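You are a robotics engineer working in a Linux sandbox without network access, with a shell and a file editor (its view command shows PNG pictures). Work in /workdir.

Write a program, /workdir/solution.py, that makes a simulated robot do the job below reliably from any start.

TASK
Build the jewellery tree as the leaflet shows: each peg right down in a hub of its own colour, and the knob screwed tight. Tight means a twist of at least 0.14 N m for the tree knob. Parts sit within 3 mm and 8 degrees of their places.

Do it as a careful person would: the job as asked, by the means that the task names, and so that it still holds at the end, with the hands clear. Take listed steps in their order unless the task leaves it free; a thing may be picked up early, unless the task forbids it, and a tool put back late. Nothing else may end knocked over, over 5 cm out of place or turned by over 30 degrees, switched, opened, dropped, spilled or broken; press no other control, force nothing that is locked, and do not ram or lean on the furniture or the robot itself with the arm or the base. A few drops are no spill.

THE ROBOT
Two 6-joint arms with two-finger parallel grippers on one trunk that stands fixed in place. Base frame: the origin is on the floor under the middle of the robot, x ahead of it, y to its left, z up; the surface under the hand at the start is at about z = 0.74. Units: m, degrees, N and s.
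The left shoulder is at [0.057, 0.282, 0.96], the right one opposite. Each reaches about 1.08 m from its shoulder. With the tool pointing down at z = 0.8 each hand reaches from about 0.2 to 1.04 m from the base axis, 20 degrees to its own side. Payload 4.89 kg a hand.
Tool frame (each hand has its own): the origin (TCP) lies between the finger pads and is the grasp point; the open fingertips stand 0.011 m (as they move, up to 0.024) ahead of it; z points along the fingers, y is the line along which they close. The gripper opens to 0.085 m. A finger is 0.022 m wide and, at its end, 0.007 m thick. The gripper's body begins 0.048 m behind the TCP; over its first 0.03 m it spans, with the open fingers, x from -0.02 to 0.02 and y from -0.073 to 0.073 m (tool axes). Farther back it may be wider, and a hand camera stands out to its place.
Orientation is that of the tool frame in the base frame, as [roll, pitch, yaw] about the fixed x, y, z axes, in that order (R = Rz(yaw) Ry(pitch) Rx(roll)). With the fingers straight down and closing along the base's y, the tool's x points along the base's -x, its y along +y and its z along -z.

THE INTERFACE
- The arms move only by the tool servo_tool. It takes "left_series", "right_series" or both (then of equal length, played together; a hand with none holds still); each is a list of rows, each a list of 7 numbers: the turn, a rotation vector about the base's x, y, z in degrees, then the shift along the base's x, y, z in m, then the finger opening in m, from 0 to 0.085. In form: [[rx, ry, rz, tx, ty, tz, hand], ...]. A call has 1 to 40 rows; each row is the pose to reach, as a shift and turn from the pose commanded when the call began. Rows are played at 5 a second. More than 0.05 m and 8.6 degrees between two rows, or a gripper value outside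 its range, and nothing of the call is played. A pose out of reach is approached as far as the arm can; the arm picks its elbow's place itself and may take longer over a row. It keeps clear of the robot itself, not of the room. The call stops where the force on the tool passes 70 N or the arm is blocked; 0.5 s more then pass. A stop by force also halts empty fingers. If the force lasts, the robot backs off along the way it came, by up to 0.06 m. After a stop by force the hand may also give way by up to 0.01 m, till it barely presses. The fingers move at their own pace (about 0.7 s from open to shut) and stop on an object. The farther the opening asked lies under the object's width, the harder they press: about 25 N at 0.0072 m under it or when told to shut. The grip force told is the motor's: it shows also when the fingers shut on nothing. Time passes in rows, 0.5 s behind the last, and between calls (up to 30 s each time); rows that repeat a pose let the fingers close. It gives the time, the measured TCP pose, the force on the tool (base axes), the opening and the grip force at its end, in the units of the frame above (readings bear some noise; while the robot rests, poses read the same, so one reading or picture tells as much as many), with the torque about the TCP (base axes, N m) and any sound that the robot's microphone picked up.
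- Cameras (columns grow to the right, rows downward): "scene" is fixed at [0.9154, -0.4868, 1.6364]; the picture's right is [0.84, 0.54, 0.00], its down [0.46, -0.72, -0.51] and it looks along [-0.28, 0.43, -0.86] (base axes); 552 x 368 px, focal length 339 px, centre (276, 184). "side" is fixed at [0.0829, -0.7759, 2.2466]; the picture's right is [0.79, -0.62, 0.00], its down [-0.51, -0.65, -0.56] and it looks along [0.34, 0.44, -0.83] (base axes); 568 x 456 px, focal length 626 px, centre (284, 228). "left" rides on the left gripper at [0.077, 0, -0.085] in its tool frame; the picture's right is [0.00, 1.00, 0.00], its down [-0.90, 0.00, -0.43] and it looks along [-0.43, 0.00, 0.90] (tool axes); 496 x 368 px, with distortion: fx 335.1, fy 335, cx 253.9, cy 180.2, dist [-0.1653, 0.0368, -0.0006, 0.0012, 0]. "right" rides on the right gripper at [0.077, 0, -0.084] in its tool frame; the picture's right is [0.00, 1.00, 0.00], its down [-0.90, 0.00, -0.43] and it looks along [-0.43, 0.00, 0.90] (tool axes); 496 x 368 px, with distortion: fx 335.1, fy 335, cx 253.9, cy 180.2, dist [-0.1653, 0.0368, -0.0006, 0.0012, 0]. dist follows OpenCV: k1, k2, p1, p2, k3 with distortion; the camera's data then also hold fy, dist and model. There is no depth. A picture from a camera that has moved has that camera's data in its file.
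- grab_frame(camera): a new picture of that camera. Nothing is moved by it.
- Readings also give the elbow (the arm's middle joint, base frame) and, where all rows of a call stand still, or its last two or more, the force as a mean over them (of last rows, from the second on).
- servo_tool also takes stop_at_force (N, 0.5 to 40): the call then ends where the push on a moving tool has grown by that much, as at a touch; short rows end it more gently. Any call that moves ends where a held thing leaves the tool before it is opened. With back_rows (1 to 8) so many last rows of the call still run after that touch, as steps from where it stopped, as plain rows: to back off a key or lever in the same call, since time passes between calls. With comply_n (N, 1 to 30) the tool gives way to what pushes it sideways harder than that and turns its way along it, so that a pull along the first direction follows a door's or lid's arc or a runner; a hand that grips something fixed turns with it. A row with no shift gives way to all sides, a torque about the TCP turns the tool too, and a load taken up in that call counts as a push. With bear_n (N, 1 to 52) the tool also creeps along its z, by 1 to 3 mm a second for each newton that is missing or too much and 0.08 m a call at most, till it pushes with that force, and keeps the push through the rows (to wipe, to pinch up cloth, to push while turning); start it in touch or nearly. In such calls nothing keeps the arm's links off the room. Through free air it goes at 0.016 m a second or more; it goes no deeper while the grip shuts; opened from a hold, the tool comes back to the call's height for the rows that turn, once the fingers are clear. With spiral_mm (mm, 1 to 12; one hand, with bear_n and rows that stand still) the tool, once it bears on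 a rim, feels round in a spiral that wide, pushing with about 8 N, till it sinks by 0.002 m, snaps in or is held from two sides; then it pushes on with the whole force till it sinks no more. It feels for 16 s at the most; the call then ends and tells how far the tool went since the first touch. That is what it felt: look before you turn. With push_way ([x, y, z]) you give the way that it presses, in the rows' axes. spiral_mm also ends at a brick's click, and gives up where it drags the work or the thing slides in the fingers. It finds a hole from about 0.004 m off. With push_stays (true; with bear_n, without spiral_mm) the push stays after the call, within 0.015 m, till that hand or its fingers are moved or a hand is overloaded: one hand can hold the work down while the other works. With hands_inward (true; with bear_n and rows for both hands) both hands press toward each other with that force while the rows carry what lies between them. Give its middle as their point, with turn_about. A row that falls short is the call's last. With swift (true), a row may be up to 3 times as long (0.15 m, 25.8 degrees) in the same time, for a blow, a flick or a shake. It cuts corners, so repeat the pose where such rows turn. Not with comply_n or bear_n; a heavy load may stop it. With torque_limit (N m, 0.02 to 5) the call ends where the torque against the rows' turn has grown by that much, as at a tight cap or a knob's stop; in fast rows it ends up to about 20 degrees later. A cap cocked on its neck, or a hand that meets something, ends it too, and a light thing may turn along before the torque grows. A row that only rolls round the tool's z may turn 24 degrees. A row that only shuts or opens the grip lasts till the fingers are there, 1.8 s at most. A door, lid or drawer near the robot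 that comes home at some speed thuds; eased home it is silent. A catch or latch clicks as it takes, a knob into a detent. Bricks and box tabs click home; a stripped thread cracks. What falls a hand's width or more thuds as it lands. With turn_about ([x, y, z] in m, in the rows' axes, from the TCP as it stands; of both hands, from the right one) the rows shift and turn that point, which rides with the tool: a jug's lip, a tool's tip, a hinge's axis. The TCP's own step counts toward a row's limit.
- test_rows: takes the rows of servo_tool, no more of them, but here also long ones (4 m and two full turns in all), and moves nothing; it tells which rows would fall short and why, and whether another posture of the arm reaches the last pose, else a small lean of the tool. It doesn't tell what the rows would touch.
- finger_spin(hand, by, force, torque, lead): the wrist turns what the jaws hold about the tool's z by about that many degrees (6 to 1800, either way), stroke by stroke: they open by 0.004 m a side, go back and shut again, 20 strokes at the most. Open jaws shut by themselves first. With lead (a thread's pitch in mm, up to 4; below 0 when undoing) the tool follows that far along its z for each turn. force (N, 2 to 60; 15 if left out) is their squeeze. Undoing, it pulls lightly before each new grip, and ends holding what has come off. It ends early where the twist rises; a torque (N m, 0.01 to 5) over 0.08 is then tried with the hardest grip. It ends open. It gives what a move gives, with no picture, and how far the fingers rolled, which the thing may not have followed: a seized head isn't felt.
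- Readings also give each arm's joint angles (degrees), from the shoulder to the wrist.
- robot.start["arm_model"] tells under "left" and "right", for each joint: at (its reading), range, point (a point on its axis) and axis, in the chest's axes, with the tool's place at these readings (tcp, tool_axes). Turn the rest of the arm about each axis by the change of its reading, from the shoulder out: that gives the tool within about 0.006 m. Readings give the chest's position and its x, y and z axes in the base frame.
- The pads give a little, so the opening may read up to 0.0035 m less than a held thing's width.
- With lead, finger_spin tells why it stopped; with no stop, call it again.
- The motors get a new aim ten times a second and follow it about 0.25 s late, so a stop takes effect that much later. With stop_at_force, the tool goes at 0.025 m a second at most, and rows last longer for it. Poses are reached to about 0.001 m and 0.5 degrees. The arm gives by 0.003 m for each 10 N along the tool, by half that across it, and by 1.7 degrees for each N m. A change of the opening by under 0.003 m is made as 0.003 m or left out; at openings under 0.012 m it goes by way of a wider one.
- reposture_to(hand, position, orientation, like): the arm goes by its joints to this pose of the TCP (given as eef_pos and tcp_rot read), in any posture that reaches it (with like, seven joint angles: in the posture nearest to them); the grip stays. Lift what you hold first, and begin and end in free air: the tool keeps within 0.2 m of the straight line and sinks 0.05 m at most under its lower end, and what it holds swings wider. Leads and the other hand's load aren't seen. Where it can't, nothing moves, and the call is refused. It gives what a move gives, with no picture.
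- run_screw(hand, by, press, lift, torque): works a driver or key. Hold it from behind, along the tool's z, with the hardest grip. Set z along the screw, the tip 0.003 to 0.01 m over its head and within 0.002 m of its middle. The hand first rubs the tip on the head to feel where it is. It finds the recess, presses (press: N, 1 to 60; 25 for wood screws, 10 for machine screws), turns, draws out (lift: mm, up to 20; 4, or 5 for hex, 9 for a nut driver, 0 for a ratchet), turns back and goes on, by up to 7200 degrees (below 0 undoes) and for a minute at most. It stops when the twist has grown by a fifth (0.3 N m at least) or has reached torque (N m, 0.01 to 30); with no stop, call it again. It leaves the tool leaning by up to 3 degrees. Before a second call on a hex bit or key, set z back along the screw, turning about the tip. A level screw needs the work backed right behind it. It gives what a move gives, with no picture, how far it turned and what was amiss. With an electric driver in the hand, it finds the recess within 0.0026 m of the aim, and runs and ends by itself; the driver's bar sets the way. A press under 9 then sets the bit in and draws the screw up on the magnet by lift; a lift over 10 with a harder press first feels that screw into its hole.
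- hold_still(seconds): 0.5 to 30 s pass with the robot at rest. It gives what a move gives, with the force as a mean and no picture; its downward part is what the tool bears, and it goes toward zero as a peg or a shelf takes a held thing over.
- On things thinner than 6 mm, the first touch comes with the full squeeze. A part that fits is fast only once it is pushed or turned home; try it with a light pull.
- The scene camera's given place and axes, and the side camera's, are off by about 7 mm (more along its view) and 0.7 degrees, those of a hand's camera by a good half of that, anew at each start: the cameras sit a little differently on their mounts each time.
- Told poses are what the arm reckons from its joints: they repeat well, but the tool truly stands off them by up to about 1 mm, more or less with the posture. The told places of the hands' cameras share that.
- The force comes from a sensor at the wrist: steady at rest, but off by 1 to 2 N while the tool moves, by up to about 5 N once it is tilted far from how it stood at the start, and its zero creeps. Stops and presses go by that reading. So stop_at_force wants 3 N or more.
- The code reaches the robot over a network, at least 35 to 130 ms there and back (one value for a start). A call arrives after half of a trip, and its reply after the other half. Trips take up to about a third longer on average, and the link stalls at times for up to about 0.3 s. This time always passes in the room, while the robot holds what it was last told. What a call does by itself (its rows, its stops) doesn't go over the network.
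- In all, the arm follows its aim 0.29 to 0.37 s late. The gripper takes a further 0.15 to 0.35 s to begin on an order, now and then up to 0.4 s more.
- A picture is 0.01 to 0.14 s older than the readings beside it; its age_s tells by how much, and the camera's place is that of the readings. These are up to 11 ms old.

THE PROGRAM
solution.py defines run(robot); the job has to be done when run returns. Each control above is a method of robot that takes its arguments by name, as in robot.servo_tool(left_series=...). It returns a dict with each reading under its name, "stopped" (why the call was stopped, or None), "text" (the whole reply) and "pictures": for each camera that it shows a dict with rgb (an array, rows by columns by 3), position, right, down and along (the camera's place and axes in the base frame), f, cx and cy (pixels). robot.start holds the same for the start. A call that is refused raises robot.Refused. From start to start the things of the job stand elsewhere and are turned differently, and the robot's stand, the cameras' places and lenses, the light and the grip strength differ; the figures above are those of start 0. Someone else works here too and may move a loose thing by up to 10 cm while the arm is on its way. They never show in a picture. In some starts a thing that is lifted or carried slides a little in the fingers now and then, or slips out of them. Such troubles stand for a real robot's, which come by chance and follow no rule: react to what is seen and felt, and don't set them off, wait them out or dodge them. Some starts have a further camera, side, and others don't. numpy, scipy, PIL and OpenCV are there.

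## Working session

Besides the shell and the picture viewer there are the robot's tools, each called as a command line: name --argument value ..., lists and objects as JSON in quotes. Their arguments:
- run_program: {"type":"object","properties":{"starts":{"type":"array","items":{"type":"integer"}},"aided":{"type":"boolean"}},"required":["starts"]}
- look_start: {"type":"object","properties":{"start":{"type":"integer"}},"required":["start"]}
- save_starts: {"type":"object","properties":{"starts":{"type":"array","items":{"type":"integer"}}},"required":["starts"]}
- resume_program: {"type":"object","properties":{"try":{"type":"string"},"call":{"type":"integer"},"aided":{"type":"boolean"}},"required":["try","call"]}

Start 0 reads:
time_s: 0.0
left_eef_pos: [0.6119, 0.272, 1.061]
left_tcp_rot: [180.0, 0.0, 179.9]
left_ft_force: [0.0, 0.0, 0.0]
left_wrist_torque: [0.0, 0.0, 0.0]
left_finger_gap: 0.085
left_grasp_force: 0.1
left_joint angles: [1.5, 9.6, 0.0, 91.6, 101.2, 90.0, 1.3]
left_elbow: [0.131, 0.4108, 1.3791]
right_eef_pos: [0.6351, -0.3078, 1.0945]
right_tcp_rot: [180.0, 0.0, -180.0]
right_ft_force: [0.0, 0.0, 0.0]
right_wrist_torque: [0.0, 0.0, 0.0]
right_finger_gap: 0.085
right_grasp_force: 0.1
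right_joint angles: [-2.2, 10.9, 0.0, 85.1, 96.0, 90.0, -2.1]
right_elbow: [0.1408, -0.416, 1.3769]
chest position: [0.0, 0.0001, 0.96]
chest axes: [[1.0, -0.0002, 0.0], [0.0002, 1.0, 0.0], [0.0, 0.0, 1.0]]
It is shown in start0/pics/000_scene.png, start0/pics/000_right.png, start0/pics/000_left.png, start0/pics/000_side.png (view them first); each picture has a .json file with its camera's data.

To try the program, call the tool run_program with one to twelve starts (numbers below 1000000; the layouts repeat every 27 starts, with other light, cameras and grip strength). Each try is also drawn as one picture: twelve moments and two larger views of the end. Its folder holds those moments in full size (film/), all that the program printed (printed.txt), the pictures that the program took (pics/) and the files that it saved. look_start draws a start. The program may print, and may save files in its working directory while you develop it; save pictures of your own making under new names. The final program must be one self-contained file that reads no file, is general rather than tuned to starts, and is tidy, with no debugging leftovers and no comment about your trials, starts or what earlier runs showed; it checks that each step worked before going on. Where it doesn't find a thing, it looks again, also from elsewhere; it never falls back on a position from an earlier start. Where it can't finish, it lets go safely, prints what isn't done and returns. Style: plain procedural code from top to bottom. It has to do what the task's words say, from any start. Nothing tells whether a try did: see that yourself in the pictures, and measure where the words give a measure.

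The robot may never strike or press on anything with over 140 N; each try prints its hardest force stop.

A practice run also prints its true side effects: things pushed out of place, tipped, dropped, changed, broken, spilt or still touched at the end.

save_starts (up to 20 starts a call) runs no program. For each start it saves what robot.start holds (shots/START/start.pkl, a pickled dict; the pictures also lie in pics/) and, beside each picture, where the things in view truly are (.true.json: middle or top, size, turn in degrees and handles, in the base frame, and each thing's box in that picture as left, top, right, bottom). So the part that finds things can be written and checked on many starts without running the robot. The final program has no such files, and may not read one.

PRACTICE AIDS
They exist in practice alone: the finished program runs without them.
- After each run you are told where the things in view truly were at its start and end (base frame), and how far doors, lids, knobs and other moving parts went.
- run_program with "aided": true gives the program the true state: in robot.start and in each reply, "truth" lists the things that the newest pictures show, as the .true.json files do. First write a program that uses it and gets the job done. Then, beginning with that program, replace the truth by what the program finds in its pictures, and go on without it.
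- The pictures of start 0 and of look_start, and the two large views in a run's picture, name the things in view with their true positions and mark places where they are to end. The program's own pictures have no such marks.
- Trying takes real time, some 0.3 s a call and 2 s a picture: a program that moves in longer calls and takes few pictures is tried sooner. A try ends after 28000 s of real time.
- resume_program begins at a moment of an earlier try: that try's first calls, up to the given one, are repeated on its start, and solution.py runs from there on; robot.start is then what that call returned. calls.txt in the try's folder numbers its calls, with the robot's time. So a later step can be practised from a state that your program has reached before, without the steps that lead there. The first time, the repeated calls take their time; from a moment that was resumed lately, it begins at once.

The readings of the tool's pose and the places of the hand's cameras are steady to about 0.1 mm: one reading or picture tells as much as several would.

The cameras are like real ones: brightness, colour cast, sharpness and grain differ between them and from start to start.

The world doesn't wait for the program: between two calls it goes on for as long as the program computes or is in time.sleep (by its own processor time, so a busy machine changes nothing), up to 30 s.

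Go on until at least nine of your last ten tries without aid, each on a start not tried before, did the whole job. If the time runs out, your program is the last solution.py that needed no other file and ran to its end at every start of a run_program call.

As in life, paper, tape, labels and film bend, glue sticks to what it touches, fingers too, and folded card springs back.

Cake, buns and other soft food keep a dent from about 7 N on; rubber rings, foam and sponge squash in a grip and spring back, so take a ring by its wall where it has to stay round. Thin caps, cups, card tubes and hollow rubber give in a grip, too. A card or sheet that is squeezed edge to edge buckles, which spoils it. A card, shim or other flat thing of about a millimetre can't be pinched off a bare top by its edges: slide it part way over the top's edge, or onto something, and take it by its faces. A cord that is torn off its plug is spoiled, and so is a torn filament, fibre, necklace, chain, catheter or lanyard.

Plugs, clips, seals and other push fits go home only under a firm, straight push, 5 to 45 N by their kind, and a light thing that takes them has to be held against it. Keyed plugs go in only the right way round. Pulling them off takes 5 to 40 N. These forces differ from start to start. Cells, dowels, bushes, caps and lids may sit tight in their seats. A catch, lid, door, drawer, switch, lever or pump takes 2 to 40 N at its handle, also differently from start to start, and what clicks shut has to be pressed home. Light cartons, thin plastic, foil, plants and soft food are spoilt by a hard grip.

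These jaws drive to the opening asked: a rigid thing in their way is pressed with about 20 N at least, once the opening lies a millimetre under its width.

```bash
cd /workdir; ls -laR . | head -50; cat start0/pics/*.json; nproc; free -g
```

```text
.:
total 16
drwxr-xr-x  4 agent agent 4096 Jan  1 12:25 .
drwxr-xr-x 22 root  root  4096 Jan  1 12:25 ..
drwxr-xr-x  2 agent agent 4096 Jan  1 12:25 pics
drwxr-xr-x  3 agent agent 4096 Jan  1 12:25 start0

./pics:
total 8
drwxr-xr-x 2 agent agent 4096 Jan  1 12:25 .
drwxr-xr-x 4 agent agent 4096 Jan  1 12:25 ..

./start0:
total 12
drwxr-xr-x 3 agent agent 4096 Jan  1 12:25 .
drwxr-xr-x 4 agent agent 4096 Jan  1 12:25 ..
drwxr-xr-x 2 agent agent 4096 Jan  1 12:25 pics

./start0/pics:
total 1232
drwxr-xr-x 2 agent agent   4096 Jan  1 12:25 .
drwxr-xr-x 3 agent agent   4096 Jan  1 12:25 ..
-rw-r--r-- 1 agent agent    276 Jan  1  1970 000_left.json
-rw-r--r-- 1 agent agent 261546 Jan  1  1970 000_left.png
-rw-r--r-- 1 agent agent    275 Jan  1  1970 000_right.json
-rw-r--r-- 1 agent agent 286312 Jan  1  1970 000_right.png
-rw-r--r-- 1 agent agent    197 Jan  1  1970 000_scene.json
-rw-r--r-- 1 agent agent 312434 Jan  1  1970 000_scene.png
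-rw-r--r-- 1 agent agent    199 Jan  1  1970 000_side.json
-rw-r--r-- 1 agent agent 372560 Jan  1  1970 000_side.png
{"position": [0.5353, 0.2719, 1.1453], "right": [0.0041, 1.0, -0.0001], "down": [0.9033, -0.0036, 0.4291], "along": [0.4291, -0.0019, -0.9033], "f": 335.1, "cx": 253.9, "cy": 180.2, "fy": 335.0, "dist": [-0.1653, 0.0368, -0.0006, 0.0012, 0], "model": "radial", "age_s": 0.018}{"position": [0.5577, -0.3066, 1.1792], "right": [0.0023, 1.0, -0.0007], "down": [0.903, -0.0018, 0.4296], "along": [0.4296, -0.0016, -0.903], "f": 335.1, "cx": 253.9, "cy": 180.2, "fy": 335.0, "dist": [-0.1653, 0.0368, -0.0006, 0.0012, 0], "model": "radial", "age_s": 0.029}{"position": [0.9154, -0.4868, 1.6364], "right": [0.8445, 0.5355, 0.0], "down": [0.4594, -0.7245, -0.5139], "along": [-0.2752, 0.434, -0.8579], "f": 338.6, "cx": 276.0, "cy": 184.0, "age_s": 0.072}{"position": [0.0829, -0.7759, 2.2466], "right": [0.7883, -0.6153, 0.0], "down": [-0.5112, -0.6548, -0.5567], "along": [0.3425, 0.4388, -0.8307], "f": 626.4, "cx": 284.0, "cy": 228.0, "age_s": 0.065}2
               total        used        free      shared  buff/cache   available
Mem:               3           0           3           0           0           3
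Swap:              0           0           0
```

View /workdir/start0/pics/000_scene.png

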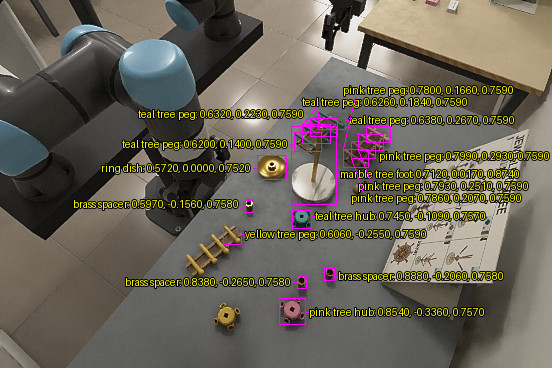

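View /workdir/start0/pics/000_right.png

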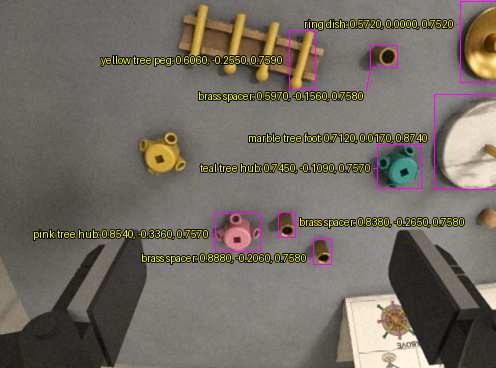

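View /workdir/start0/pics/000_left.png

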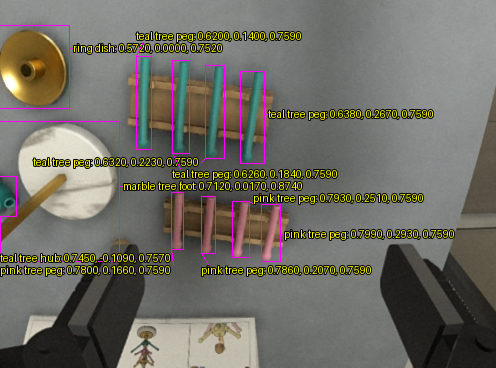

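View /workdir/start0/pics/000_side.png

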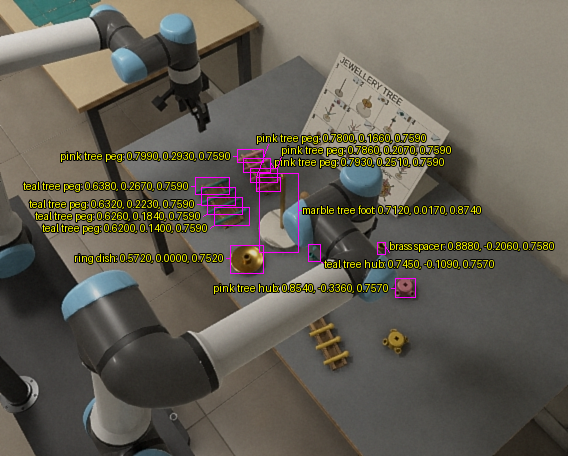

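save_starts --starts '[0,1,2,3,4,5,6,7,8,9,10,11,12,13]'

```text
shots/0: start.pkl, pics/000_scene.true.json, pics/000_right.true.json, pics/000_left.true.json, pics/000_side.true.json
shots/1: start.pkl, pics/000_scene.true.json, pics/000_right.true.json, pics/000_left.true.json, pics/000_side.true.json
shots/2: start.pkl, pics/000_scene.true.json, pics/000_right.true.json, pics/000_left.true.json, pics/000_side.true.json
shots/3: start.pkl, pics/000_scene.true.json, pics/000_right.true.json, pics/000_left.true.json, pics/000_side.true.json
shots/4: start.pkl, pics/000_scene.true.json, pics/000_right.true.json, pics/000_left.true.json, pics/000_side.true.json
shots/5: start.pkl, pics/000_scene.true.json, pics/000_right.true.json, pics/000_left.true.json, pics/000_side.true.json
shots/6: start.pkl, pics/000_scene.true.json, pics/000_right.true.json, pics/000_left.true.json, pics/000_side.true.json
shots/7: start.pkl, pics/000_scene.true.json, pics/000_right.true.json, pics/000_left.true.json, pics/000_side.true.json
shots/8: start.pkl, pics/000_scene.true.json, pics/000_right.true.json, pics/000_left.true.json, pics/000_side.true.json
shots/9: start.pkl, pics/000_scene.true.json, pics/000_right.true.json, pics/000_left.true.json, pics/000_side.true.json
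shots/10: start.pkl, pics/000_scene.true.json, pics/000_right.true.json, pics/000_left.true.json, pics/000_side.true.json
shots/11: start.pkl, pics/000_scene.true.json, pics/000_right.true.json, pics/000_left.true.json, pics/000_side.true.json
shots/12: start.pkl, pics/000_scene.true.json, pics/000_right.true.json, pics/000_left.true.json, pics/000_side.true.json
shots/13: start.pkl, pics/000_scene.true.json, pics/000_right.true.json, pics/000_left.true.json, pics/000_side.true.json
```

look_start --start 1

```text
time_s: 0.0
left_eef_pos: [0.6221, 0.2718, 1.0491]
left_tcp_rot: [-179.9, 0.0, -180.0]
left_ft_force: [0.0, 0.0, 0.0]
left_wrist_torque: [0.0, 0.0, 0.0]
left_finger_gap: 0.0852
left_grasp_force: 0.1
left_joint angles: [1.4, 11.2, 0.0, 91.3, 102.6, 89.9, 1.4]
left_elbow: [0.1429, 0.4112, 1.3771]
right_eef_pos: [0.5268, -0.1915, 1.0413]
right_tcp_rot: [-180.0, 0.0, 179.9]
right_ft_force: [0.0, 0.0, 0.0]
right_wrist_torque: [0.0, 0.0, 0.0]
right_finger_gap: 0.0852
right_grasp_force: 0.1
right_joint angles: [11.1, 3.2, 0.0, 101.8, 105.0, 90.0, 11.2]
right_elbow: [0.082, -0.4089, 1.384]
chest position: [0.0, 0.0001, 0.9602]
chest axes: [[1.0, -0.0002, 0.0], [0.0002, 1.0, 0.0], [0.0, 0.0, 1.0]]
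pictures: runs/002_start1/pics/000_scene.png, runs/002_start1/pics/000_right.png, runs/002_start1/pics/000_left.png, runs/002_start1/pics/000_side.png
```

save_starts --starts '[14,15,16,17,18,19,20,21,22,23,24,25,26]'

```text
shots/14: start.pkl, pics/000_scene.true.json, pics/000_right.true.json, pics/000_left.true.json, pics/000_side.true.json
shots/15: start.pkl, pics/000_scene.true.json, pics/000_right.true.json, pics/000_left.true.json, pics/000_side.true.json
shots/16: start.pkl, pics/000_scene.true.json, pics/000_right.true.json, pics/000_left.true.json, pics/000_side.true.json
shots/17: start.pkl, pics/000_scene.true.json, pics/000_right.true.json, pics/000_left.true.json, pics/000_side.true.json
shots/18: start.pkl, pics/000_scene.true.json, pics/000_right.true.json, pics/000_left.true.json, pics/000_side.true.json
shots/19: start.pkl, pics/000_scene.true.json, pics/000_right.true.json, pics/000_left.true.json, pics/000_side.true.json
shots/20: start.pkl, pics/000_scene.true.json, pics/000_right.true.json, pics/000_left.true.json, pics/000_side.true.json
shots/21: start.pkl, pics/000_scene.true.json, pics/000_right.true.json, pics/000_left.true.json, pics/000_side.true.json
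shots/22: start.pkl, pics/000_scene.true.json, pics/000_right.true.json, pics/000_left.true.json, pics/000_side.true.json
shots/23: start.pkl, pics/000_scene.true.json, pics/000_right.true.json, pics/000_left.true.json, pics/000_side.true.json
shots/24: start.pkl, pics/000_scene.true.json, pics/000_right.true.json, pics/000_left.true.json, pics/000_side.true.json
shots/25: start.pkl, pics/000_scene.true.json, pics/000_right.true.json, pics/000_left.true.json, pics/000_side.true.json
shots/26: start.pkl, pics/000_scene.true.json, pics/000_right.true.json, pics/000_left.true.json, pics/000_side.true.json
```

```bash
cd /workdir; ls shots/0 shots/0/pics; for c in scene right left side; do echo; echo == $c; cat shots/0/pics/000_$c.true.json; done; python3 -c "
import pickle
d=pickle.load(open('shots/0/start.pkl','rb'))
for k,v in d.items():
    if k!='pictures': print(k,repr(v))
print({k:{a:(b.shape if a=='rgb' else b) for a,b in v.items()} for k,v in d['pictures'].items()})
"; python3 -V; python3 -c "import cv2,scipy,numpy;print(cv2.__version__,scipy.__version__,numpy.__version__)"; pip list 2>/dev/null
```

```text
shots/0:
pics
start.pkl

shots/0/pics:
000_left.json
000_left.png
000_left.true.json
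000_right.json
000_right.png
000_right.true.json
000_scene.json
000_scene.png
000_scene.true.json
000_side.json
000_side.png
000_side.true.json

== scene
{"time_s": 0.0, "things": [{"name": "marble tree foot", "centre": [0.712, 0.017, 0.874], "size": [0.136, 0.136, 0.268], "yaw": 2.0, "tilt": 0, "foot_top_z": [0.74, 1.008], "box": [291, 126, 336, 204]}, {"name": "ring dish", "centre": [0.572, 0.0, 0.752], "size": [0.092, 0.092, 0.024], "yaw": 99.0, "tilt": 0, "foot_top_z": [0.74, 0.764], "box": [257, 155, 286, 179]}, {"name": "brass spacer", "centre": [0.838, -0.265, 0.758], "size": [0.021, 0.02, 0.036], "yaw": -9.0, "tilt": 0, "foot_top_z": [0.74, 0.776], "box": [297, 276, 306, 288]}, {"name": "teal tree peg", "centre": [0.638, 0.267, 0.759], "size": [0.014, 0.014, 0.11], "yaw": -98.0, "tilt": 90, "foot_top_z": [0.751, 0.767], "box": [318, 111, 345, 129]}, {"name": "teal tree peg", "centre": [0.632, 0.223, 0.759], "size": [0.014, 0.014, 0.11], "yaw": -98.0, "tilt": 90, "foot_top_z": [0.751, 0.767], "box": [310, 118, 337, 136]}, {"name": "teal tree peg", "centre": [0.626, 0.184, 0.759], "size": [0.014, 0.014, 0.11], "yaw": -98.0, "tilt": 90, "foot_top_z": [0.751, 0.767], "box": [302, 124, 330, 143]}, {"name": "teal tree peg", "centre": [0.62, 0.14, 0.759], "size": [0.014, 0.014, 0.11], "yaw": -98.0, "tilt": 90, "foot_top_z": [0.751, 0.767], "box": [294, 132, 321, 151]}, {"name": "teal tree hub", "centre": [0.745, -0.109, 0.757], "size": [0.054, 0.054, 0.034], "yaw": 119.0, "tilt": 0, "foot_top_z": [0.74, 0.774], "box": [292, 210, 311, 228]}, {"name": "brass spacer", "centre": [0.597, -0.156, 0.758], "size": [0.021, 0.02, 0.036], "yaw": -48.0, "tilt": 0, "foot_top_z": [0.74, 0.776], "box": [245, 200, 253, 212]}, {"name": "pink tree peg", "centre": [0.799, 0.293, 0.759], "size":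 [0.014, 0.014, 0.09], "yaw": -99.0, "tilt": 90, "foot_top_z": [0.751, 0.767], "box": [366, 126, 390, 142]}, {"name": "pink tree peg", "centre": [0.793, 0.251, 0.759], "size": [0.014, 0.014, 0.09], "yaw": -99.0, "tilt": 90, "foot_top_z": [0.751, 0.767], "box": [358, 134, 383, 150]}, {"name": "pink tree peg", "centre": [0.786, 0.207, 0.759], "size": [0.014, 0.014, 0.09], "yaw": -99.0, "tilt": 90, "foot_top_z": [0.751, 0.767], "box": [351, 141, 375, 158]}, {"name": "pink tree peg", "centre": [0.78, 0.166, 0.759], "size": [0.014, 0.014, 0.09], "yaw": -99.0, "tilt": 90, "foot_top_z": [0.751, 0.767], "box": [343, 149, 368, 167]}, {"name": "pink tree hub", "centre": [0.854, -0.336, 0.757], "size": [0.068, 0.068, 0.034], "yaw": -85.0, "tilt": 0, "foot_top_z": [0.74, 0.774], "box": [279, 298, 305, 324]}, {"name": "brass spacer", "centre": [0.888, -0.206, 0.758], "size": [0.021, 0.02, 0.036], "yaw": 10.0, "tilt": 0, "foot_top_z": [0.74, 0.776], "box": [324, 268, 334, 280]}, {"name": "yellow tree peg", "centre": [0.606, -0.255, 0.759], "size": [0.014, 0.014, 0.07], "yaw": -103.0, "tilt": 90, "foot_top_z": [0.751, 0.767], "box": [223, 225, 241, 244]}]}
== right
{"time_s": 0.0, "things": [{"name": "marble tree foot", "centre": [0.712, 0.017, 0.874], "size": [0.136, 0.136, 0.268], "yaw": 2.0, "tilt": 0, "foot_top_z": [0.74, 1.008], "box": [434, 94, 524, 189]}, {"name": "ring dish", "centre": [0.572, 0.0, 0.752], "size": [0.092, 0.092, 0.024], "yaw": 99.0, "tilt": 0, "foot_top_z": [0.74, 0.764], "box": [460, 1, 521, 82]}, {"name": "brass spacer", "centre": [0.838, -0.265, 0.758], "size": [0.021, 0.02, 0.036], "yaw": -9.0, "tilt": 0, "foot_top_z": [0.74, 0.776], "box": [278, 212, 295, 237]}, {"name": "teal tree peg", "centre": [0.638, 0.267, 0.759], "size": [0.014, 0.014, 0.11], "yaw":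 -98.0, "tilt": 90, "foot_top_z": [0.751, 0.767]}, {"name": "teal tree peg", "centre": [0.632, 0.223, 0.759], "size": [0.014, 0.014, 0.11], "yaw": -98.0, "tilt": 90, "foot_top_z": [0.751, 0.767]}, {"name": "teal tree peg", "centre": [0.626, 0.184, 0.759], "size": [0.014, 0.014, 0.11], "yaw": -98.0, "tilt": 90, "foot_top_z": [0.751, 0.767]}, {"name": "teal tree peg", "centre": [0.62, 0.14, 0.759], "size": [0.014, 0.014, 0.11], "yaw": -98.0, "tilt": 90, "foot_top_z": [0.751, 0.767]}, {"name": "teal tree hub", "centre": [0.745, -0.109, 0.757], "size": [0.054, 0.054, 0.034], "yaw": 119.0, "tilt": 0, "foot_top_z": [0.74, 0.774], "box": [377, 144, 421, 188]}, {"name": "brass spacer", "centre": [0.597, -0.156, 0.758], "size": [0.021, 0.02, 0.036], "yaw": -48.0, "tilt": 0, "foot_top_z": [0.74, 0.776], "box": [370, 45, 397, 67]}, {"name": "pink tree peg", "centre": [0.799, 0.293, 0.759], "size": [0.014, 0.014, 0.09], "yaw": -99.0, "tilt": 90, "foot_top_z": [0.751, 0.767]}, {"name": "pink tree peg", "centre": [0.793, 0.251, 0.759], "size": [0.014, 0.014, 0.09], "yaw": -99.0, "tilt": 90, "foot_top_z": [0.751, 0.767]}, {"name": "pink tree peg", "centre": [0.786, 0.207, 0.759], "size": [0.014, 0.014, 0.09], "yaw": -99.0, "tilt": 90, "foot_top_z": [0.751, 0.767]}, {"name": "pink tree peg", "centre": [0.78, 0.166, 0.759], "size": [0.014, 0.014, 0.09], "yaw": -99.0, "tilt": 90, "foot_top_z": [0.751, 0.767]}, {"name": "pink tree hub", "centre": [0.854, -0.336, 0.757], "size": [0.068, 0.068, 0.034], "yaw": -85.0, "tilt": 0, "foot_top_z": [0.74, 0.774], "box": [215, 213, 260, 251]}, {"name": "brass spacer", "centre": [0.888, -0.206, 0.758], "size": [0.021, 0.02, 0.036], "yaw": 10.0, "tilt": 0, "foot_top_z": [0.74, 0.776], "box": [313, 239, 331, 264]}, {"name": "yellow tree peg", "centre":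 [0.606, -0.255, 0.759], "size": [0.014, 0.014, 0.07], "yaw": -103.0, "tilt": 90, "foot_top_z": [0.751, 0.767], "box": [289, 30, 315, 89]}]}
== left
{"time_s": 0.0, "things": [{"name": "marble tree foot", "centre": [0.712, 0.017, 0.874], "size": [0.136, 0.136, 0.268], "yaw": 2.0, "tilt": 0, "foot_top_z": [0.74, 1.008], "box": [-14, 121, 119, 261]}, {"name": "ring dish", "centre": [0.572, 0.0, 0.752], "size": [0.092, 0.092, 0.024], "yaw": 99.0, "tilt": 0, "foot_top_z": [0.74, 0.764], "box": [-5, 25, 69, 108]}, {"name": "brass spacer", "centre": [0.838, -0.265, 0.758], "size": [0.021, 0.02, 0.036], "yaw": -9.0, "tilt": 0, "foot_top_z": [0.74, 0.776]}, {"name": "teal tree peg", "centre": [0.638, 0.267, 0.759], "size": [0.014, 0.014, 0.11], "yaw": -98.0, "tilt": 90, "foot_top_z": [0.751, 0.767], "box": [240, 71, 264, 163]}, {"name": "teal tree peg", "centre": [0.632, 0.223, 0.759], "size": [0.014, 0.014, 0.11], "yaw": -98.0, "tilt": 90, "foot_top_z": [0.751, 0.767], "box": [205, 65, 224, 158]}, {"name": "teal tree peg", "centre": [0.626, 0.184, 0.759], "size": [0.014, 0.014, 0.11], "yaw": -98.0, "tilt": 90, "foot_top_z": [0.751, 0.767], "box": [172, 60, 189, 153]}, {"name": "teal tree peg", "centre": [0.62, 0.14, 0.759], "size": [0.014, 0.014, 0.11], "yaw": -98.0, "tilt": 90, "foot_top_z": [0.751, 0.767], "box": [136, 56, 151, 149]}, {"name": "teal tree hub", "centre": [0.745, -0.109, 0.757], "size": [0.054, 0.054, 0.034], "yaw": 119.0, "tilt": 0, "foot_top_z": [0.74, 0.774], "box": [-15, 176, 16, 216]}, {"name": "brass spacer", "centre": [0.597, -0.156, 0.758], "size": [0.021, 0.02, 0.036], "yaw": -48.0, "tilt": 0, "foot_top_z": [0.74, 0.776]}, {"name": "pink tree peg", "centre": [0.799, 0.293, 0.759], "size": [0.014, 0.014, 0.09], "yaw": -99.0, "tilt": 90, "foot_top_z": [0.751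, 0.767], "box": [261, 204, 280, 261]}, {"name": "pink tree peg", "centre": [0.793, 0.251, 0.759], "size": [0.014, 0.014, 0.09], "yaw": -99.0, "tilt": 90, "foot_top_z": [0.751, 0.767], "box": [232, 201, 249, 257]}, {"name": "pink tree peg", "centre": [0.786, 0.207, 0.759], "size": [0.014, 0.014, 0.09], "yaw": -99.0, "tilt": 90, "foot_top_z": [0.751, 0.767], "box": [201, 196, 215, 253]}, {"name": "pink tree peg", "centre": [0.78, 0.166, 0.759], "size": [0.014, 0.014, 0.09], "yaw": -99.0, "tilt": 90, "foot_top_z": [0.751, 0.767], "box": [171, 192, 183, 249]}, {"name": "pink tree hub", "centre": [0.854, -0.336, 0.757], "size": [0.068, 0.068, 0.034], "yaw": -85.0, "tilt": 0, "foot_top_z": [0.74, 0.774]}, {"name": "brass spacer", "centre": [0.888, -0.206, 0.758], "size": [0.021, 0.02, 0.036], "yaw": 10.0, "tilt": 0, "foot_top_z": [0.74, 0.776]}, {"name": "yellow tree peg", "centre": [0.606, -0.255, 0.759], "size": [0.014, 0.014, 0.07], "yaw": -103.0, "tilt": 90, "foot_top_z": [0.751, 0.767]}]}
== side
{"time_s": 0.0, "things": [{"name": "marble tree foot", "centre": [0.712, 0.017, 0.874], "size": [0.136, 0.136, 0.268], "yaw": 2.0, "tilt": 0, "foot_top_z": [0.74, 1.008], "box": [259, 173, 298, 252]}, {"name": "ring dish", "centre": [0.572, 0.0, 0.752], "size": [0.092, 0.092, 0.024], "yaw": 99.0, "tilt": 0, "foot_top_z": [0.74, 0.764], "box": [230, 245, 263, 273]}, {"name": "brass spacer", "centre": [0.838, -0.265, 0.758], "size": [0.021, 0.02, 0.036], "yaw": -9.0, "tilt": 0, "foot_top_z": [0.74, 0.776]}, {"name": "teal tree peg", "centre": [0.638, 0.267, 0.759], "size": [0.014, 0.014, 0.11], "yaw": -98.0, "tilt": 90, "foot_top_z": [0.751, 0.767], "box": [195, 177, 229, 194]}, {"name": "teal tree peg", "centre": [0.632, 0.223, 0.759], "size": [0.014, 0.014, 0.11], "yaw": -98.0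, "tilt": 90, "foot_top_z": [0.751, 0.767], "box": [201, 187, 235, 205]}, {"name": "teal tree peg", "centre": [0.626, 0.184, 0.759], "size": [0.014, 0.014, 0.11], "yaw": -98.0, "tilt": 90, "foot_top_z": [0.751, 0.767], "box": [207, 197, 242, 214]}, {"name": "teal tree peg", "centre": [0.62, 0.14, 0.759], "size": [0.014, 0.014, 0.11], "yaw": -98.0, "tilt": 90, "foot_top_z": [0.751, 0.767], "box": [214, 207, 249, 225]}, {"name": "teal tree hub", "centre": [0.745, -0.109, 0.757], "size": [0.054, 0.054, 0.034], "yaw": 119.0, "tilt": 0, "foot_top_z": [0.74, 0.774], "box": [308, 244, 320, 261]}, {"name": "brass spacer", "centre": [0.597, -0.156, 0.758], "size": [0.021, 0.02, 0.036], "yaw": -48.0, "tilt": 0, "foot_top_z": [0.74, 0.776]}, {"name": "pink tree peg", "centre": [0.799, 0.293, 0.759], "size": [0.014, 0.014, 0.09], "yaw": -99.0, "tilt": 90, "foot_top_z": [0.751, 0.767], "box": [237, 149, 263, 162]}, {"name": "pink tree peg", "centre": [0.793, 0.251, 0.759], "size": [0.014, 0.014, 0.09], "yaw": -99.0, "tilt": 90, "foot_top_z": [0.751, 0.767], "box": [243, 158, 270, 172]}, {"name": "pink tree peg", "centre": [0.786, 0.207, 0.759], "size": [0.014, 0.014, 0.09], "yaw": -99.0, "tilt": 90, "foot_top_z": [0.751, 0.767], "box": [250, 168, 277, 182]}, {"name": "pink tree peg", "centre": [0.78, 0.166, 0.759], "size": [0.014, 0.014, 0.09], "yaw": -99.0, "tilt": 90, "foot_top_z": [0.751, 0.767], "box": [256, 177, 280, 191]}, {"name": "pink tree hub", "centre": [0.854, -0.336, 0.757], "size": [0.068, 0.068, 0.034], "yaw": -85.0, "tilt": 0, "foot_top_z": [0.74, 0.774], "box": [395, 278, 415, 297]}, {"name": "brass spacer", "centre": [0.888, -0.206, 0.758], "size": [0.021, 0.02, 0.036], "yaw": 10.0, "tilt": 0, "foot_top_z": [0.74, 0.776], "box": [377, 242, 385, 254]}, {"name": "yellow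 tree peg", "centre": [0.606, -0.255, 0.759], "size": [0.014, 0.014, 0.07], "yaw": -103.0, "tilt": 90, "foot_top_z": [0.751, 0.767]}]}stopped None
text 'time_s: 0.0\nleft_eef_pos: [0.6119, 0.272, 1.061]\nleft_tcp_rot: [180.0, 0.0, 179.9]\nleft_ft_force: [0.0, 0.0, 0.0]\nleft_wrist_torque: [0.0, 0.0, 0.0]\nleft_finger_gap: 0.085\nleft_grasp_force: 0.1\nleft_joint angles: [1.5, 9.6, 0.0, 91.6, 101.2, 90.0, 1.3]\nleft_elbow: [0.131, 0.4108, 1.3791]\nright_eef_pos: [0.6351, -0.3078, 1.0945]\nright_tcp_rot: [180.0, 0.0, -180.0]\nright_ft_force: [0.0, 0.0, 0.0]\nright_wrist_torque: [0.0, 0.0, 0.0]\nright_finger_gap: 0.085\nright_grasp_force: 0.1\nright_joint angles: [-2.2, 10.9, 0.0, 85.1, 96.0, 90.0, -2.1]\nright_elbow: [0.1408, -0.416, 1.3769]\nchest position: [0.0, 0.0001, 0.96]\nchest axes: [[1.0, -0.0002, 0.0], [0.0002, 1.0, 0.0], [0.0, 0.0, 1.0]]'
time_s 0.0
left_eef_pos [0.6119, 0.272, 1.061]
left_tcp_rot [180.0, 0.0, 179.9]
left_ft_force [0.0, 0.0, 0.0]
left_wrist_torque [0.0, 0.0, 0.0]
left_finger_gap 0.085
left_grasp_force 0.1
left_joint angles [1.5, 9.6, 0.0, 91.6, 101.2, 90.0, 1.3]
left_elbow [0.131, 0.4108, 1.3791]
right_eef_pos [0.6351, -0.3078, 1.0945]
right_tcp_rot [180.0, 0.0, -180.0]
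right_ft_force [0.0, 0.0, 0.0]
right_wrist_torque [0.0, 0.0, 0.0]
right_finger_gap 0.085
right_grasp_force 0.1
right_joint angles [-2.2, 10.9, 0.0, 85.1, 96.0, 90.0, -2.1]
right_elbow [0.1408, -0.416, 1.3769]
chest position [0.0, 0.0001, 0.96]
chest axes [[1.0, -0.0002, 0.0], [0.0002, 1.0, 0.0], [0.0, 0.0, 1.0]]
arm_model {'left': {'at': [1.45, 9.61, 0.0, 91.57, 101.16, 90.02, 1.34], 'range': [[-170.0, 170.0], [-95.0, 112.0], [0.0, 0.0], [2.0, 164.0], [-66.0, 273.0], [-170.0, 170.0], [-175.0, 175.0]], 'point': [[0.06, 0.42, 0.0], [0.0565, 0.282, 0.0], [0.0565, 0.282, 0.0], [0.1307, 0.4112, 0.419], [0.5152, 0.4015, 0.343], [0.512, 0.2745, 0.343], [0.6119, 0.272, 0.243]], 'axis': [[0.0, 0.0, -1.0], [0.0253, 0.9997, 0.0], [0.0, 0.0, 0.0], [0.0253, 0.9997, 0.0], [-0.0253, -0.9997, 0.0], [0.9997, -0.0253, -0.0004], [0.0004, -0.0003, 1.0]], 'slides': [False, False, False, False, False, False, False], 'tcp': [0.6118, 0.2721, 0.1009], 'tool_axes': [[-1.0, 0.002, 0.0004], [0.002, 1.0, 0.0003], [-0.0004, 0.0003, -1.0]]}, 'right': {'at': [-2.15, 10.91, 0.0, 85.06, 95.97, 90.03, -2.13], 'range': [[-170.0, 170.0], [-95.0, 112.0], [0.0, 0.0], [2.0, 164.0], [-66.0, 273.0], [-170.0, 170.0], [-175.0, 175.0]], 'point': [[0.06, -0.42, 0.0], [0.0652, -0.2821, 0.0], [0.0652, -0.2821, 0.0], [0.1407, -0.416, 0.4173], [0.5303, -0.4307, 0.3765], [0.5351, -0.3038, 0.3765], [0.635, -0.3076, 0.2765]], 'axis': [[0.0, 0.0, 1.0], [0.0376, 0.9993, 0.0], [0.0, 0.0, 0.0], [0.0376, 0.9993, 0.0], [-0.0376, -0.9993, 0.0], [-0.9993, 0.0376, 0.0001], [-0.0001, -0.0005, -1.0]], 'slides': [False, False, False, False, False, False, False], 'tcp': [0.635, -0.3077, 0.1345], 'tool_axes': [[-1.0, 0.0005, 0.0001], [0.0005, 1.0, -0.0005], [-0.0001, -0.0005, -1.0]]}}
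{'scene': {'position': array([ 0.9154, -0.4868,  1.6364]), 'right': array([0.8445, 0.5355, 0.    ]), 'down': array([ 0.4594, -0.7245, -0.5139]), 'along': array([-0.2752,  0.434 , -0.8579]), 'f': 338.6, 'cx': 276.0, 'cy': 184.0, 'age_s': 0.072, 'rgb': (368, 552, 3)}, 'right': {'position': array([ 0.5577, -0.3066,  1.1792]), 'right': array([ 2.3e-03,  1.0e+00, -7.0e-04]), 'down': array([ 0.903 , -0.0018,  0.4296]), 'along': array([ 0.4296, -0.0016, -0.903 ]), 'f': 335.1, 'cx': 253.9, 'cy': 180.2, 'fy': 335.0, 'dist': array([-0.1653,  0.0368, -0.0006,  0.0012,  0.    ]), 'model': 'radial', 'age_s': 0.029, 'rgb': (368, 496, 3)}, 'left': {'position': array([0.5353, 0.2719, 1.1453]), 'right': array([ 4.1e-03,  1.0e+00, -1.0e-04]), 'down': array([ 0.9033, -0.0036,  0.4291]), 'along': array([ 0.4291, -0.0019, -0.9033]), 'f': 335.1, 'cx': 253.9, 'cy': 180.2, 'fy': 335.0, 'dist': array([-0.1653,  0.0368, -0.0006,  0.0012,  0.    ]), 'model': 'radial', 'age_s': 0.018, 'rgb': (368, 496, 3)}, 'side': {'position': array([ 0.0829, -0.7759,  2.2466]), 'right': array([ 0.7883, -0.6153,  0.    ]), 'down': array([-0.5112, -0.6548, -0.5567]), 'along': array([ 0.3425,  0.4388, -0.8307]), 'f': 626.4, 'cx': 284.0, 'cy': 228.0, 'age_s': 0.065, 'rgb': (456, 568, 3)}}
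Python 3.13.15
4.12.0 1.16.1 2.3.5
```

```bash
cd /workdir; mkdir -p tmp; cat > mont.py <<'E'
import sys,cv2,numpy as np
def mont(files,out,cols=3,scale=1.0,labels=None):
    ims=[cv2.imread(f) if isinstance(f,str) else f for f in files]
    ims=[cv2.resize(i,None,fx=scale,fy=scale,interpolation=cv2.INTER_CUBIC if scale>1 else cv2.INTER_AREA) for i in ims]
    h=max(i.shape[0] for i in ims);w=max(i.shape[1] for i in ims)
    rows=(len(ims)+cols-1)//cols
    M=np.zeros((rows*h,cols*w,3),np.uint8)
    for k,i in enumerate(ims):
        i=i.copy()
        l=labels[k] if labels else (files[k][-28:] if isinstance(files[k],str) else str(k))
        cv2.putText(i,str(l),(3,12),0,0.4,(0,255,255),1)
        M[k//cols*h:k//cols*h+i.shape[0],k%cols*w:k%cols*w+i.shape[1]]=i
    cv2.imwrite(out,M)
if __name__=='__main__':
    mont(sys.argv[4:],sys.argv[1],int(sys.argv[2]),float(sys.argv[3]))
E
python3 mont.py tmp/a.png 3 1 $(for i in 0 1 2 3 4 5 6 7 8 9 10 11; do echo shots/$i/pics/000_scene.png; done)
python3 mont.py tmp/b.png 3 1 $(for i in 12 13 14 15 16 17 18 19 20 21 22 23 24 25 26; do echo shots/$i/pics/000_scene.png; done)
python3 - <<'E'
import json
for s in range(27):
    T={}
    for c in ['scene','left','right']:
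        for t in json.load(open(f'shots/{s}/pics/000_{c}.true.json'))['things']:
            T[(t['name'],tuple(t['centre']))]=t
    print(s,[(k[0].replace(' tree',''),k[1],T[k]['yaw'],T[k]['size']) for k in T if 'foot' in k[0]], len(T), sorted(set((k[0].replace(' tree',''),T[k]['size'][2] if 'peg' in k[0] else T[k]['size'][0]) for k in T if 'foot' not in k[0])))
E
```

```text
0 [('marble foot', (0.712, 0.017, 0.874), 2.0, [0.136, 0.136, 0.268])] 16 [('brass spacer', 0.021), ('pink hub', 0.068), ('pink peg', 0.09), ('ring dish', 0.092), ('teal hub', 0.054), ('teal peg', 0.11), ('yellow peg', 0.07)]
1 [('marble foot', (0.781, 0.088, 0.874), -105.0, [0.136, 0.136, 0.268])] 16 [('brass spacer', 0.021), ('pink hub', 0.068), ('pink peg', 0.09), ('ring dish', 0.092), ('teal hub', 0.054), ('teal peg', 0.11), ('yellow peg', 0.07)]
2 [('marble foot', (0.598, -0.073, 0.874), -84.0, [0.136, 0.136, 0.268])] 16 [('brass spacer', 0.021), ('pink hub', 0.068), ('pink peg', 0.09), ('ring dish', 0.092), ('teal hub', 0.054), ('teal peg', 0.11), ('yellow peg', 0.07)]
3 [('marble foot', (0.795, 0.08, 0.874), -88.0, [0.136, 0.136, 0.268])] 16 [('brass spacer', 0.021), ('pink hub', 0.068), ('pink peg', 0.09), ('ring dish', 0.092), ('teal hub', 0.054), ('teal peg', 0.11), ('yellow peg', 0.07)]
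4 [('marble foot', (0.75, -0.139, 0.874), -83.0, [0.136, 0.136, 0.268])] 16 [('brass spacer', 0.021), ('pink hub', 0.068), ('pink peg', 0.09), ('ring dish', 0.092), ('teal hub', 0.054), ('teal peg', 0.11), ('yellow peg', 0.07)]
5 [('marble foot', (0.845, 0.055, 0.874), 142.0, [0.136, 0.136, 0.268])] 16 [('brass spacer', 0.021), ('pink hub', 0.068), ('pink peg', 0.09), ('ring dish', 0.092), ('teal hub', 0.054), ('teal peg', 0.11), ('yellow peg', 0.07)]
6 [('marble foot', (0.719, -0.024, 0.874), 88.0, [0.136, 0.136, 0.268])] 16 [('brass spacer', 0.021), ('pink hub', 0.068), ('pink peg', 0.09), ('ring dish', 0.092), ('teal hub', 0.054), ('teal peg', 0.11), ('yellow peg', 0.07)]
7 [('marble foot', (0.787, 0.165, 0.874), 0.0, [0.136, 0.136, 0.268])] 16 [('brass spacer', 0.021), ('pink hub', 0.068), ('pink peg', 0.09), ('ring dish', 0.092), ('teal hub', 0.054), ('teal peg', 0.11), ('yellow peg', 0.07)]
8 [('marble foot', (0.833, 0.052, 0.874), -88.0, [0.136, 0.136, 0.268])] 16 [('brass spacer', 0.021), ('pink hub', 0.068), ('pink peg', 0.09), ('ring dish', 0.092), ('teal hub', 0.054), ('teal peg', 0.11), ('yellow peg', 0.07)]
9 [('marble foot', (0.79, 0.096, 0.874), -106.0, [0.136, 0.136, 0.268])] 16 [('brass spacer', 0.021), ('pink hub', 0.068), ('pink peg', 0.09), ('ring dish', 0.092), ('teal hub', 0.054), ('teal peg', 0.11), ('yellow peg', 0.07)]
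10 [('marble foot', (0.612, -0.035, 0.874), 23.0, [0.136, 0.136, 0.268])] 16 [('brass spacer', 0.021), ('pink hub', 0.068), ('pink peg', 0.09), ('ring dish', 0.092), ('teal hub', 0.054), ('teal peg', 0.11), ('yellow peg', 0.07)]
11 [('marble foot', (0.744, 0.083, 0.874), -74.0, [0.136, 0.136, 0.268])] 16 [('brass spacer', 0.021), ('pink hub', 0.068), ('pink peg', 0.09), ('ring dish', 0.092), ('teal hub', 0.054), ('teal peg', 0.11), ('yellow peg', 0.07)]
12 [('marble foot', (0.851, 0.066, 0.874), 89.0, [0.136, 0.136, 0.268])] 16 [('brass spacer', 0.021), ('pink hub', 0.068), ('pink peg', 0.09), ('ring dish', 0.092), ('teal hub', 0.054), ('teal peg', 0.11), ('yellow peg', 0.07)]
13 [('marble foot', (0.856, -0.094, 0.874), -110.0, [0.136, 0.136, 0.268])] 16 [('brass spacer', 0.021), ('pink hub', 0.068), ('pink peg', 0.09), ('ring dish', 0.092), ('teal hub', 0.054), ('teal peg', 0.11), ('yellow peg', 0.07)]
14 [('marble foot', (0.836, -0.042, 0.874), 98.0, [0.136, 0.136, 0.268])] 16 [('brass spacer', 0.021), ('pink hub', 0.068), ('pink peg', 0.09), ('ring dish', 0.092), ('teal hub', 0.054), ('teal peg', 0.11), ('yellow peg', 0.07)]
15 [('marble foot', (0.542, 0.051, 0.874), -100.0, [0.136, 0.136, 0.268])] 16 [('brass spacer', 0.021), ('pink hub', 0.068), ('pink peg', 0.09), ('ring dish', 0.092), ('teal hub', 0.054), ('teal peg', 0.11), ('yellow peg', 0.07)]
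16 [('marble foot', (0.638, -0.04, 0.874), -98.0, [0.136, 0.136, 0.268])] 16 [('brass spacer', 0.021), ('pink hub', 0.068), ('pink peg', 0.09), ('ring dish', 0.092), ('teal hub', 0.054), ('teal peg', 0.11), ('yellow peg', 0.07)]
17 [('marble foot', (0.684, 0.049, 0.874), -24.0, [0.136, 0.136, 0.268])] 16 [('brass spacer', 0.021), ('pink hub', 0.068), ('pink peg', 0.09), ('ring dish', 0.092), ('teal hub', 0.054), ('teal peg', 0.11), ('yellow peg', 0.07)]
18 [('marble foot', (0.706, -0.029, 0.874), -69.0, [0.136, 0.136, 0.268])] 16 [('brass spacer', 0.021), ('pink hub', 0.068), ('pink peg', 0.09), ('ring dish', 0.092), ('teal hub', 0.054), ('teal peg', 0.11), ('yellow peg', 0.07)]
19 [('marble foot', (0.579, -0.153, 0.874), -139.0, [0.136, 0.136, 0.268])] 16 [('brass spacer', 0.021), ('pink hub', 0.068), ('pink peg', 0.09), ('ring dish', 0.092), ('teal hub', 0.054), ('teal peg', 0.11), ('yellow peg', 0.07)]
20 [('marble foot', (0.759, -0.13, 0.874), -103.0, [0.136, 0.136, 0.268])] 16 [('brass spacer', 0.021), ('pink hub', 0.068), ('pink peg', 0.09), ('ring dish', 0.092), ('teal hub', 0.054), ('teal peg', 0.11), ('yellow peg', 0.07)]
21 [('marble foot', (0.69, 0.031, 0.874), -74.0, [0.136, 0.136, 0.268])] 16 [('brass spacer', 0.021), ('pink hub', 0.068), ('pink peg', 0.09), ('ring dish', 0.092), ('teal hub', 0.054), ('teal peg', 0.11), ('yellow peg', 0.07)]
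22 [('marble foot', (0.694, -0.015, 0.874), -109.0, [0.136, 0.136, 0.268])] 16 [('brass spacer', 0.021), ('pink hub', 0.068), ('pink peg', 0.09), ('ring dish', 0.092), ('teal hub', 0.054), ('teal peg', 0.11), ('yellow peg', 0.07)]
23 [('marble foot', (0.711, -0.09, 0.874), -87.0, [0.136, 0.136, 0.268])] 16 [('brass spacer', 0.021), ('pink hub', 0.068), ('pink peg', 0.09), ('ring dish', 0.092), ('teal hub', 0.054), ('teal peg', 0.11), ('yellow peg', 0.07)]
24 [('marble foot', (0.95, -0.032, 0.874), -104.0, [0.136, 0.136, 0.268])] 16 [('brass spacer', 0.021), ('pink hub', 0.068), ('pink peg', 0.09), ('ring dish', 0.092), ('teal hub', 0.054), ('teal peg', 0.11), ('yellow peg', 0.07)]
25 [('marble foot', (0.677, 0.047, 0.874), -95.0, [0.136, 0.136, 0.268])] 16 [('brass spacer', 0.021), ('pink hub', 0.068), ('pink peg', 0.09), ('ring dish', 0.092), ('teal hub', 0.054), ('teal peg', 0.11), ('yellow peg', 0.07)]
26 [('marble foot', (0.811, -0.044, 0.874), -93.0, [0.136, 0.136, 0.268])] 16 [('brass spacer', 0.021), ('pink hub', 0.068), ('pink peg', 0.09), ('ring dish', 0.092), ('teal hub', 0.054), ('teal peg', 0.11), ('yellow peg', 0.07)]
```

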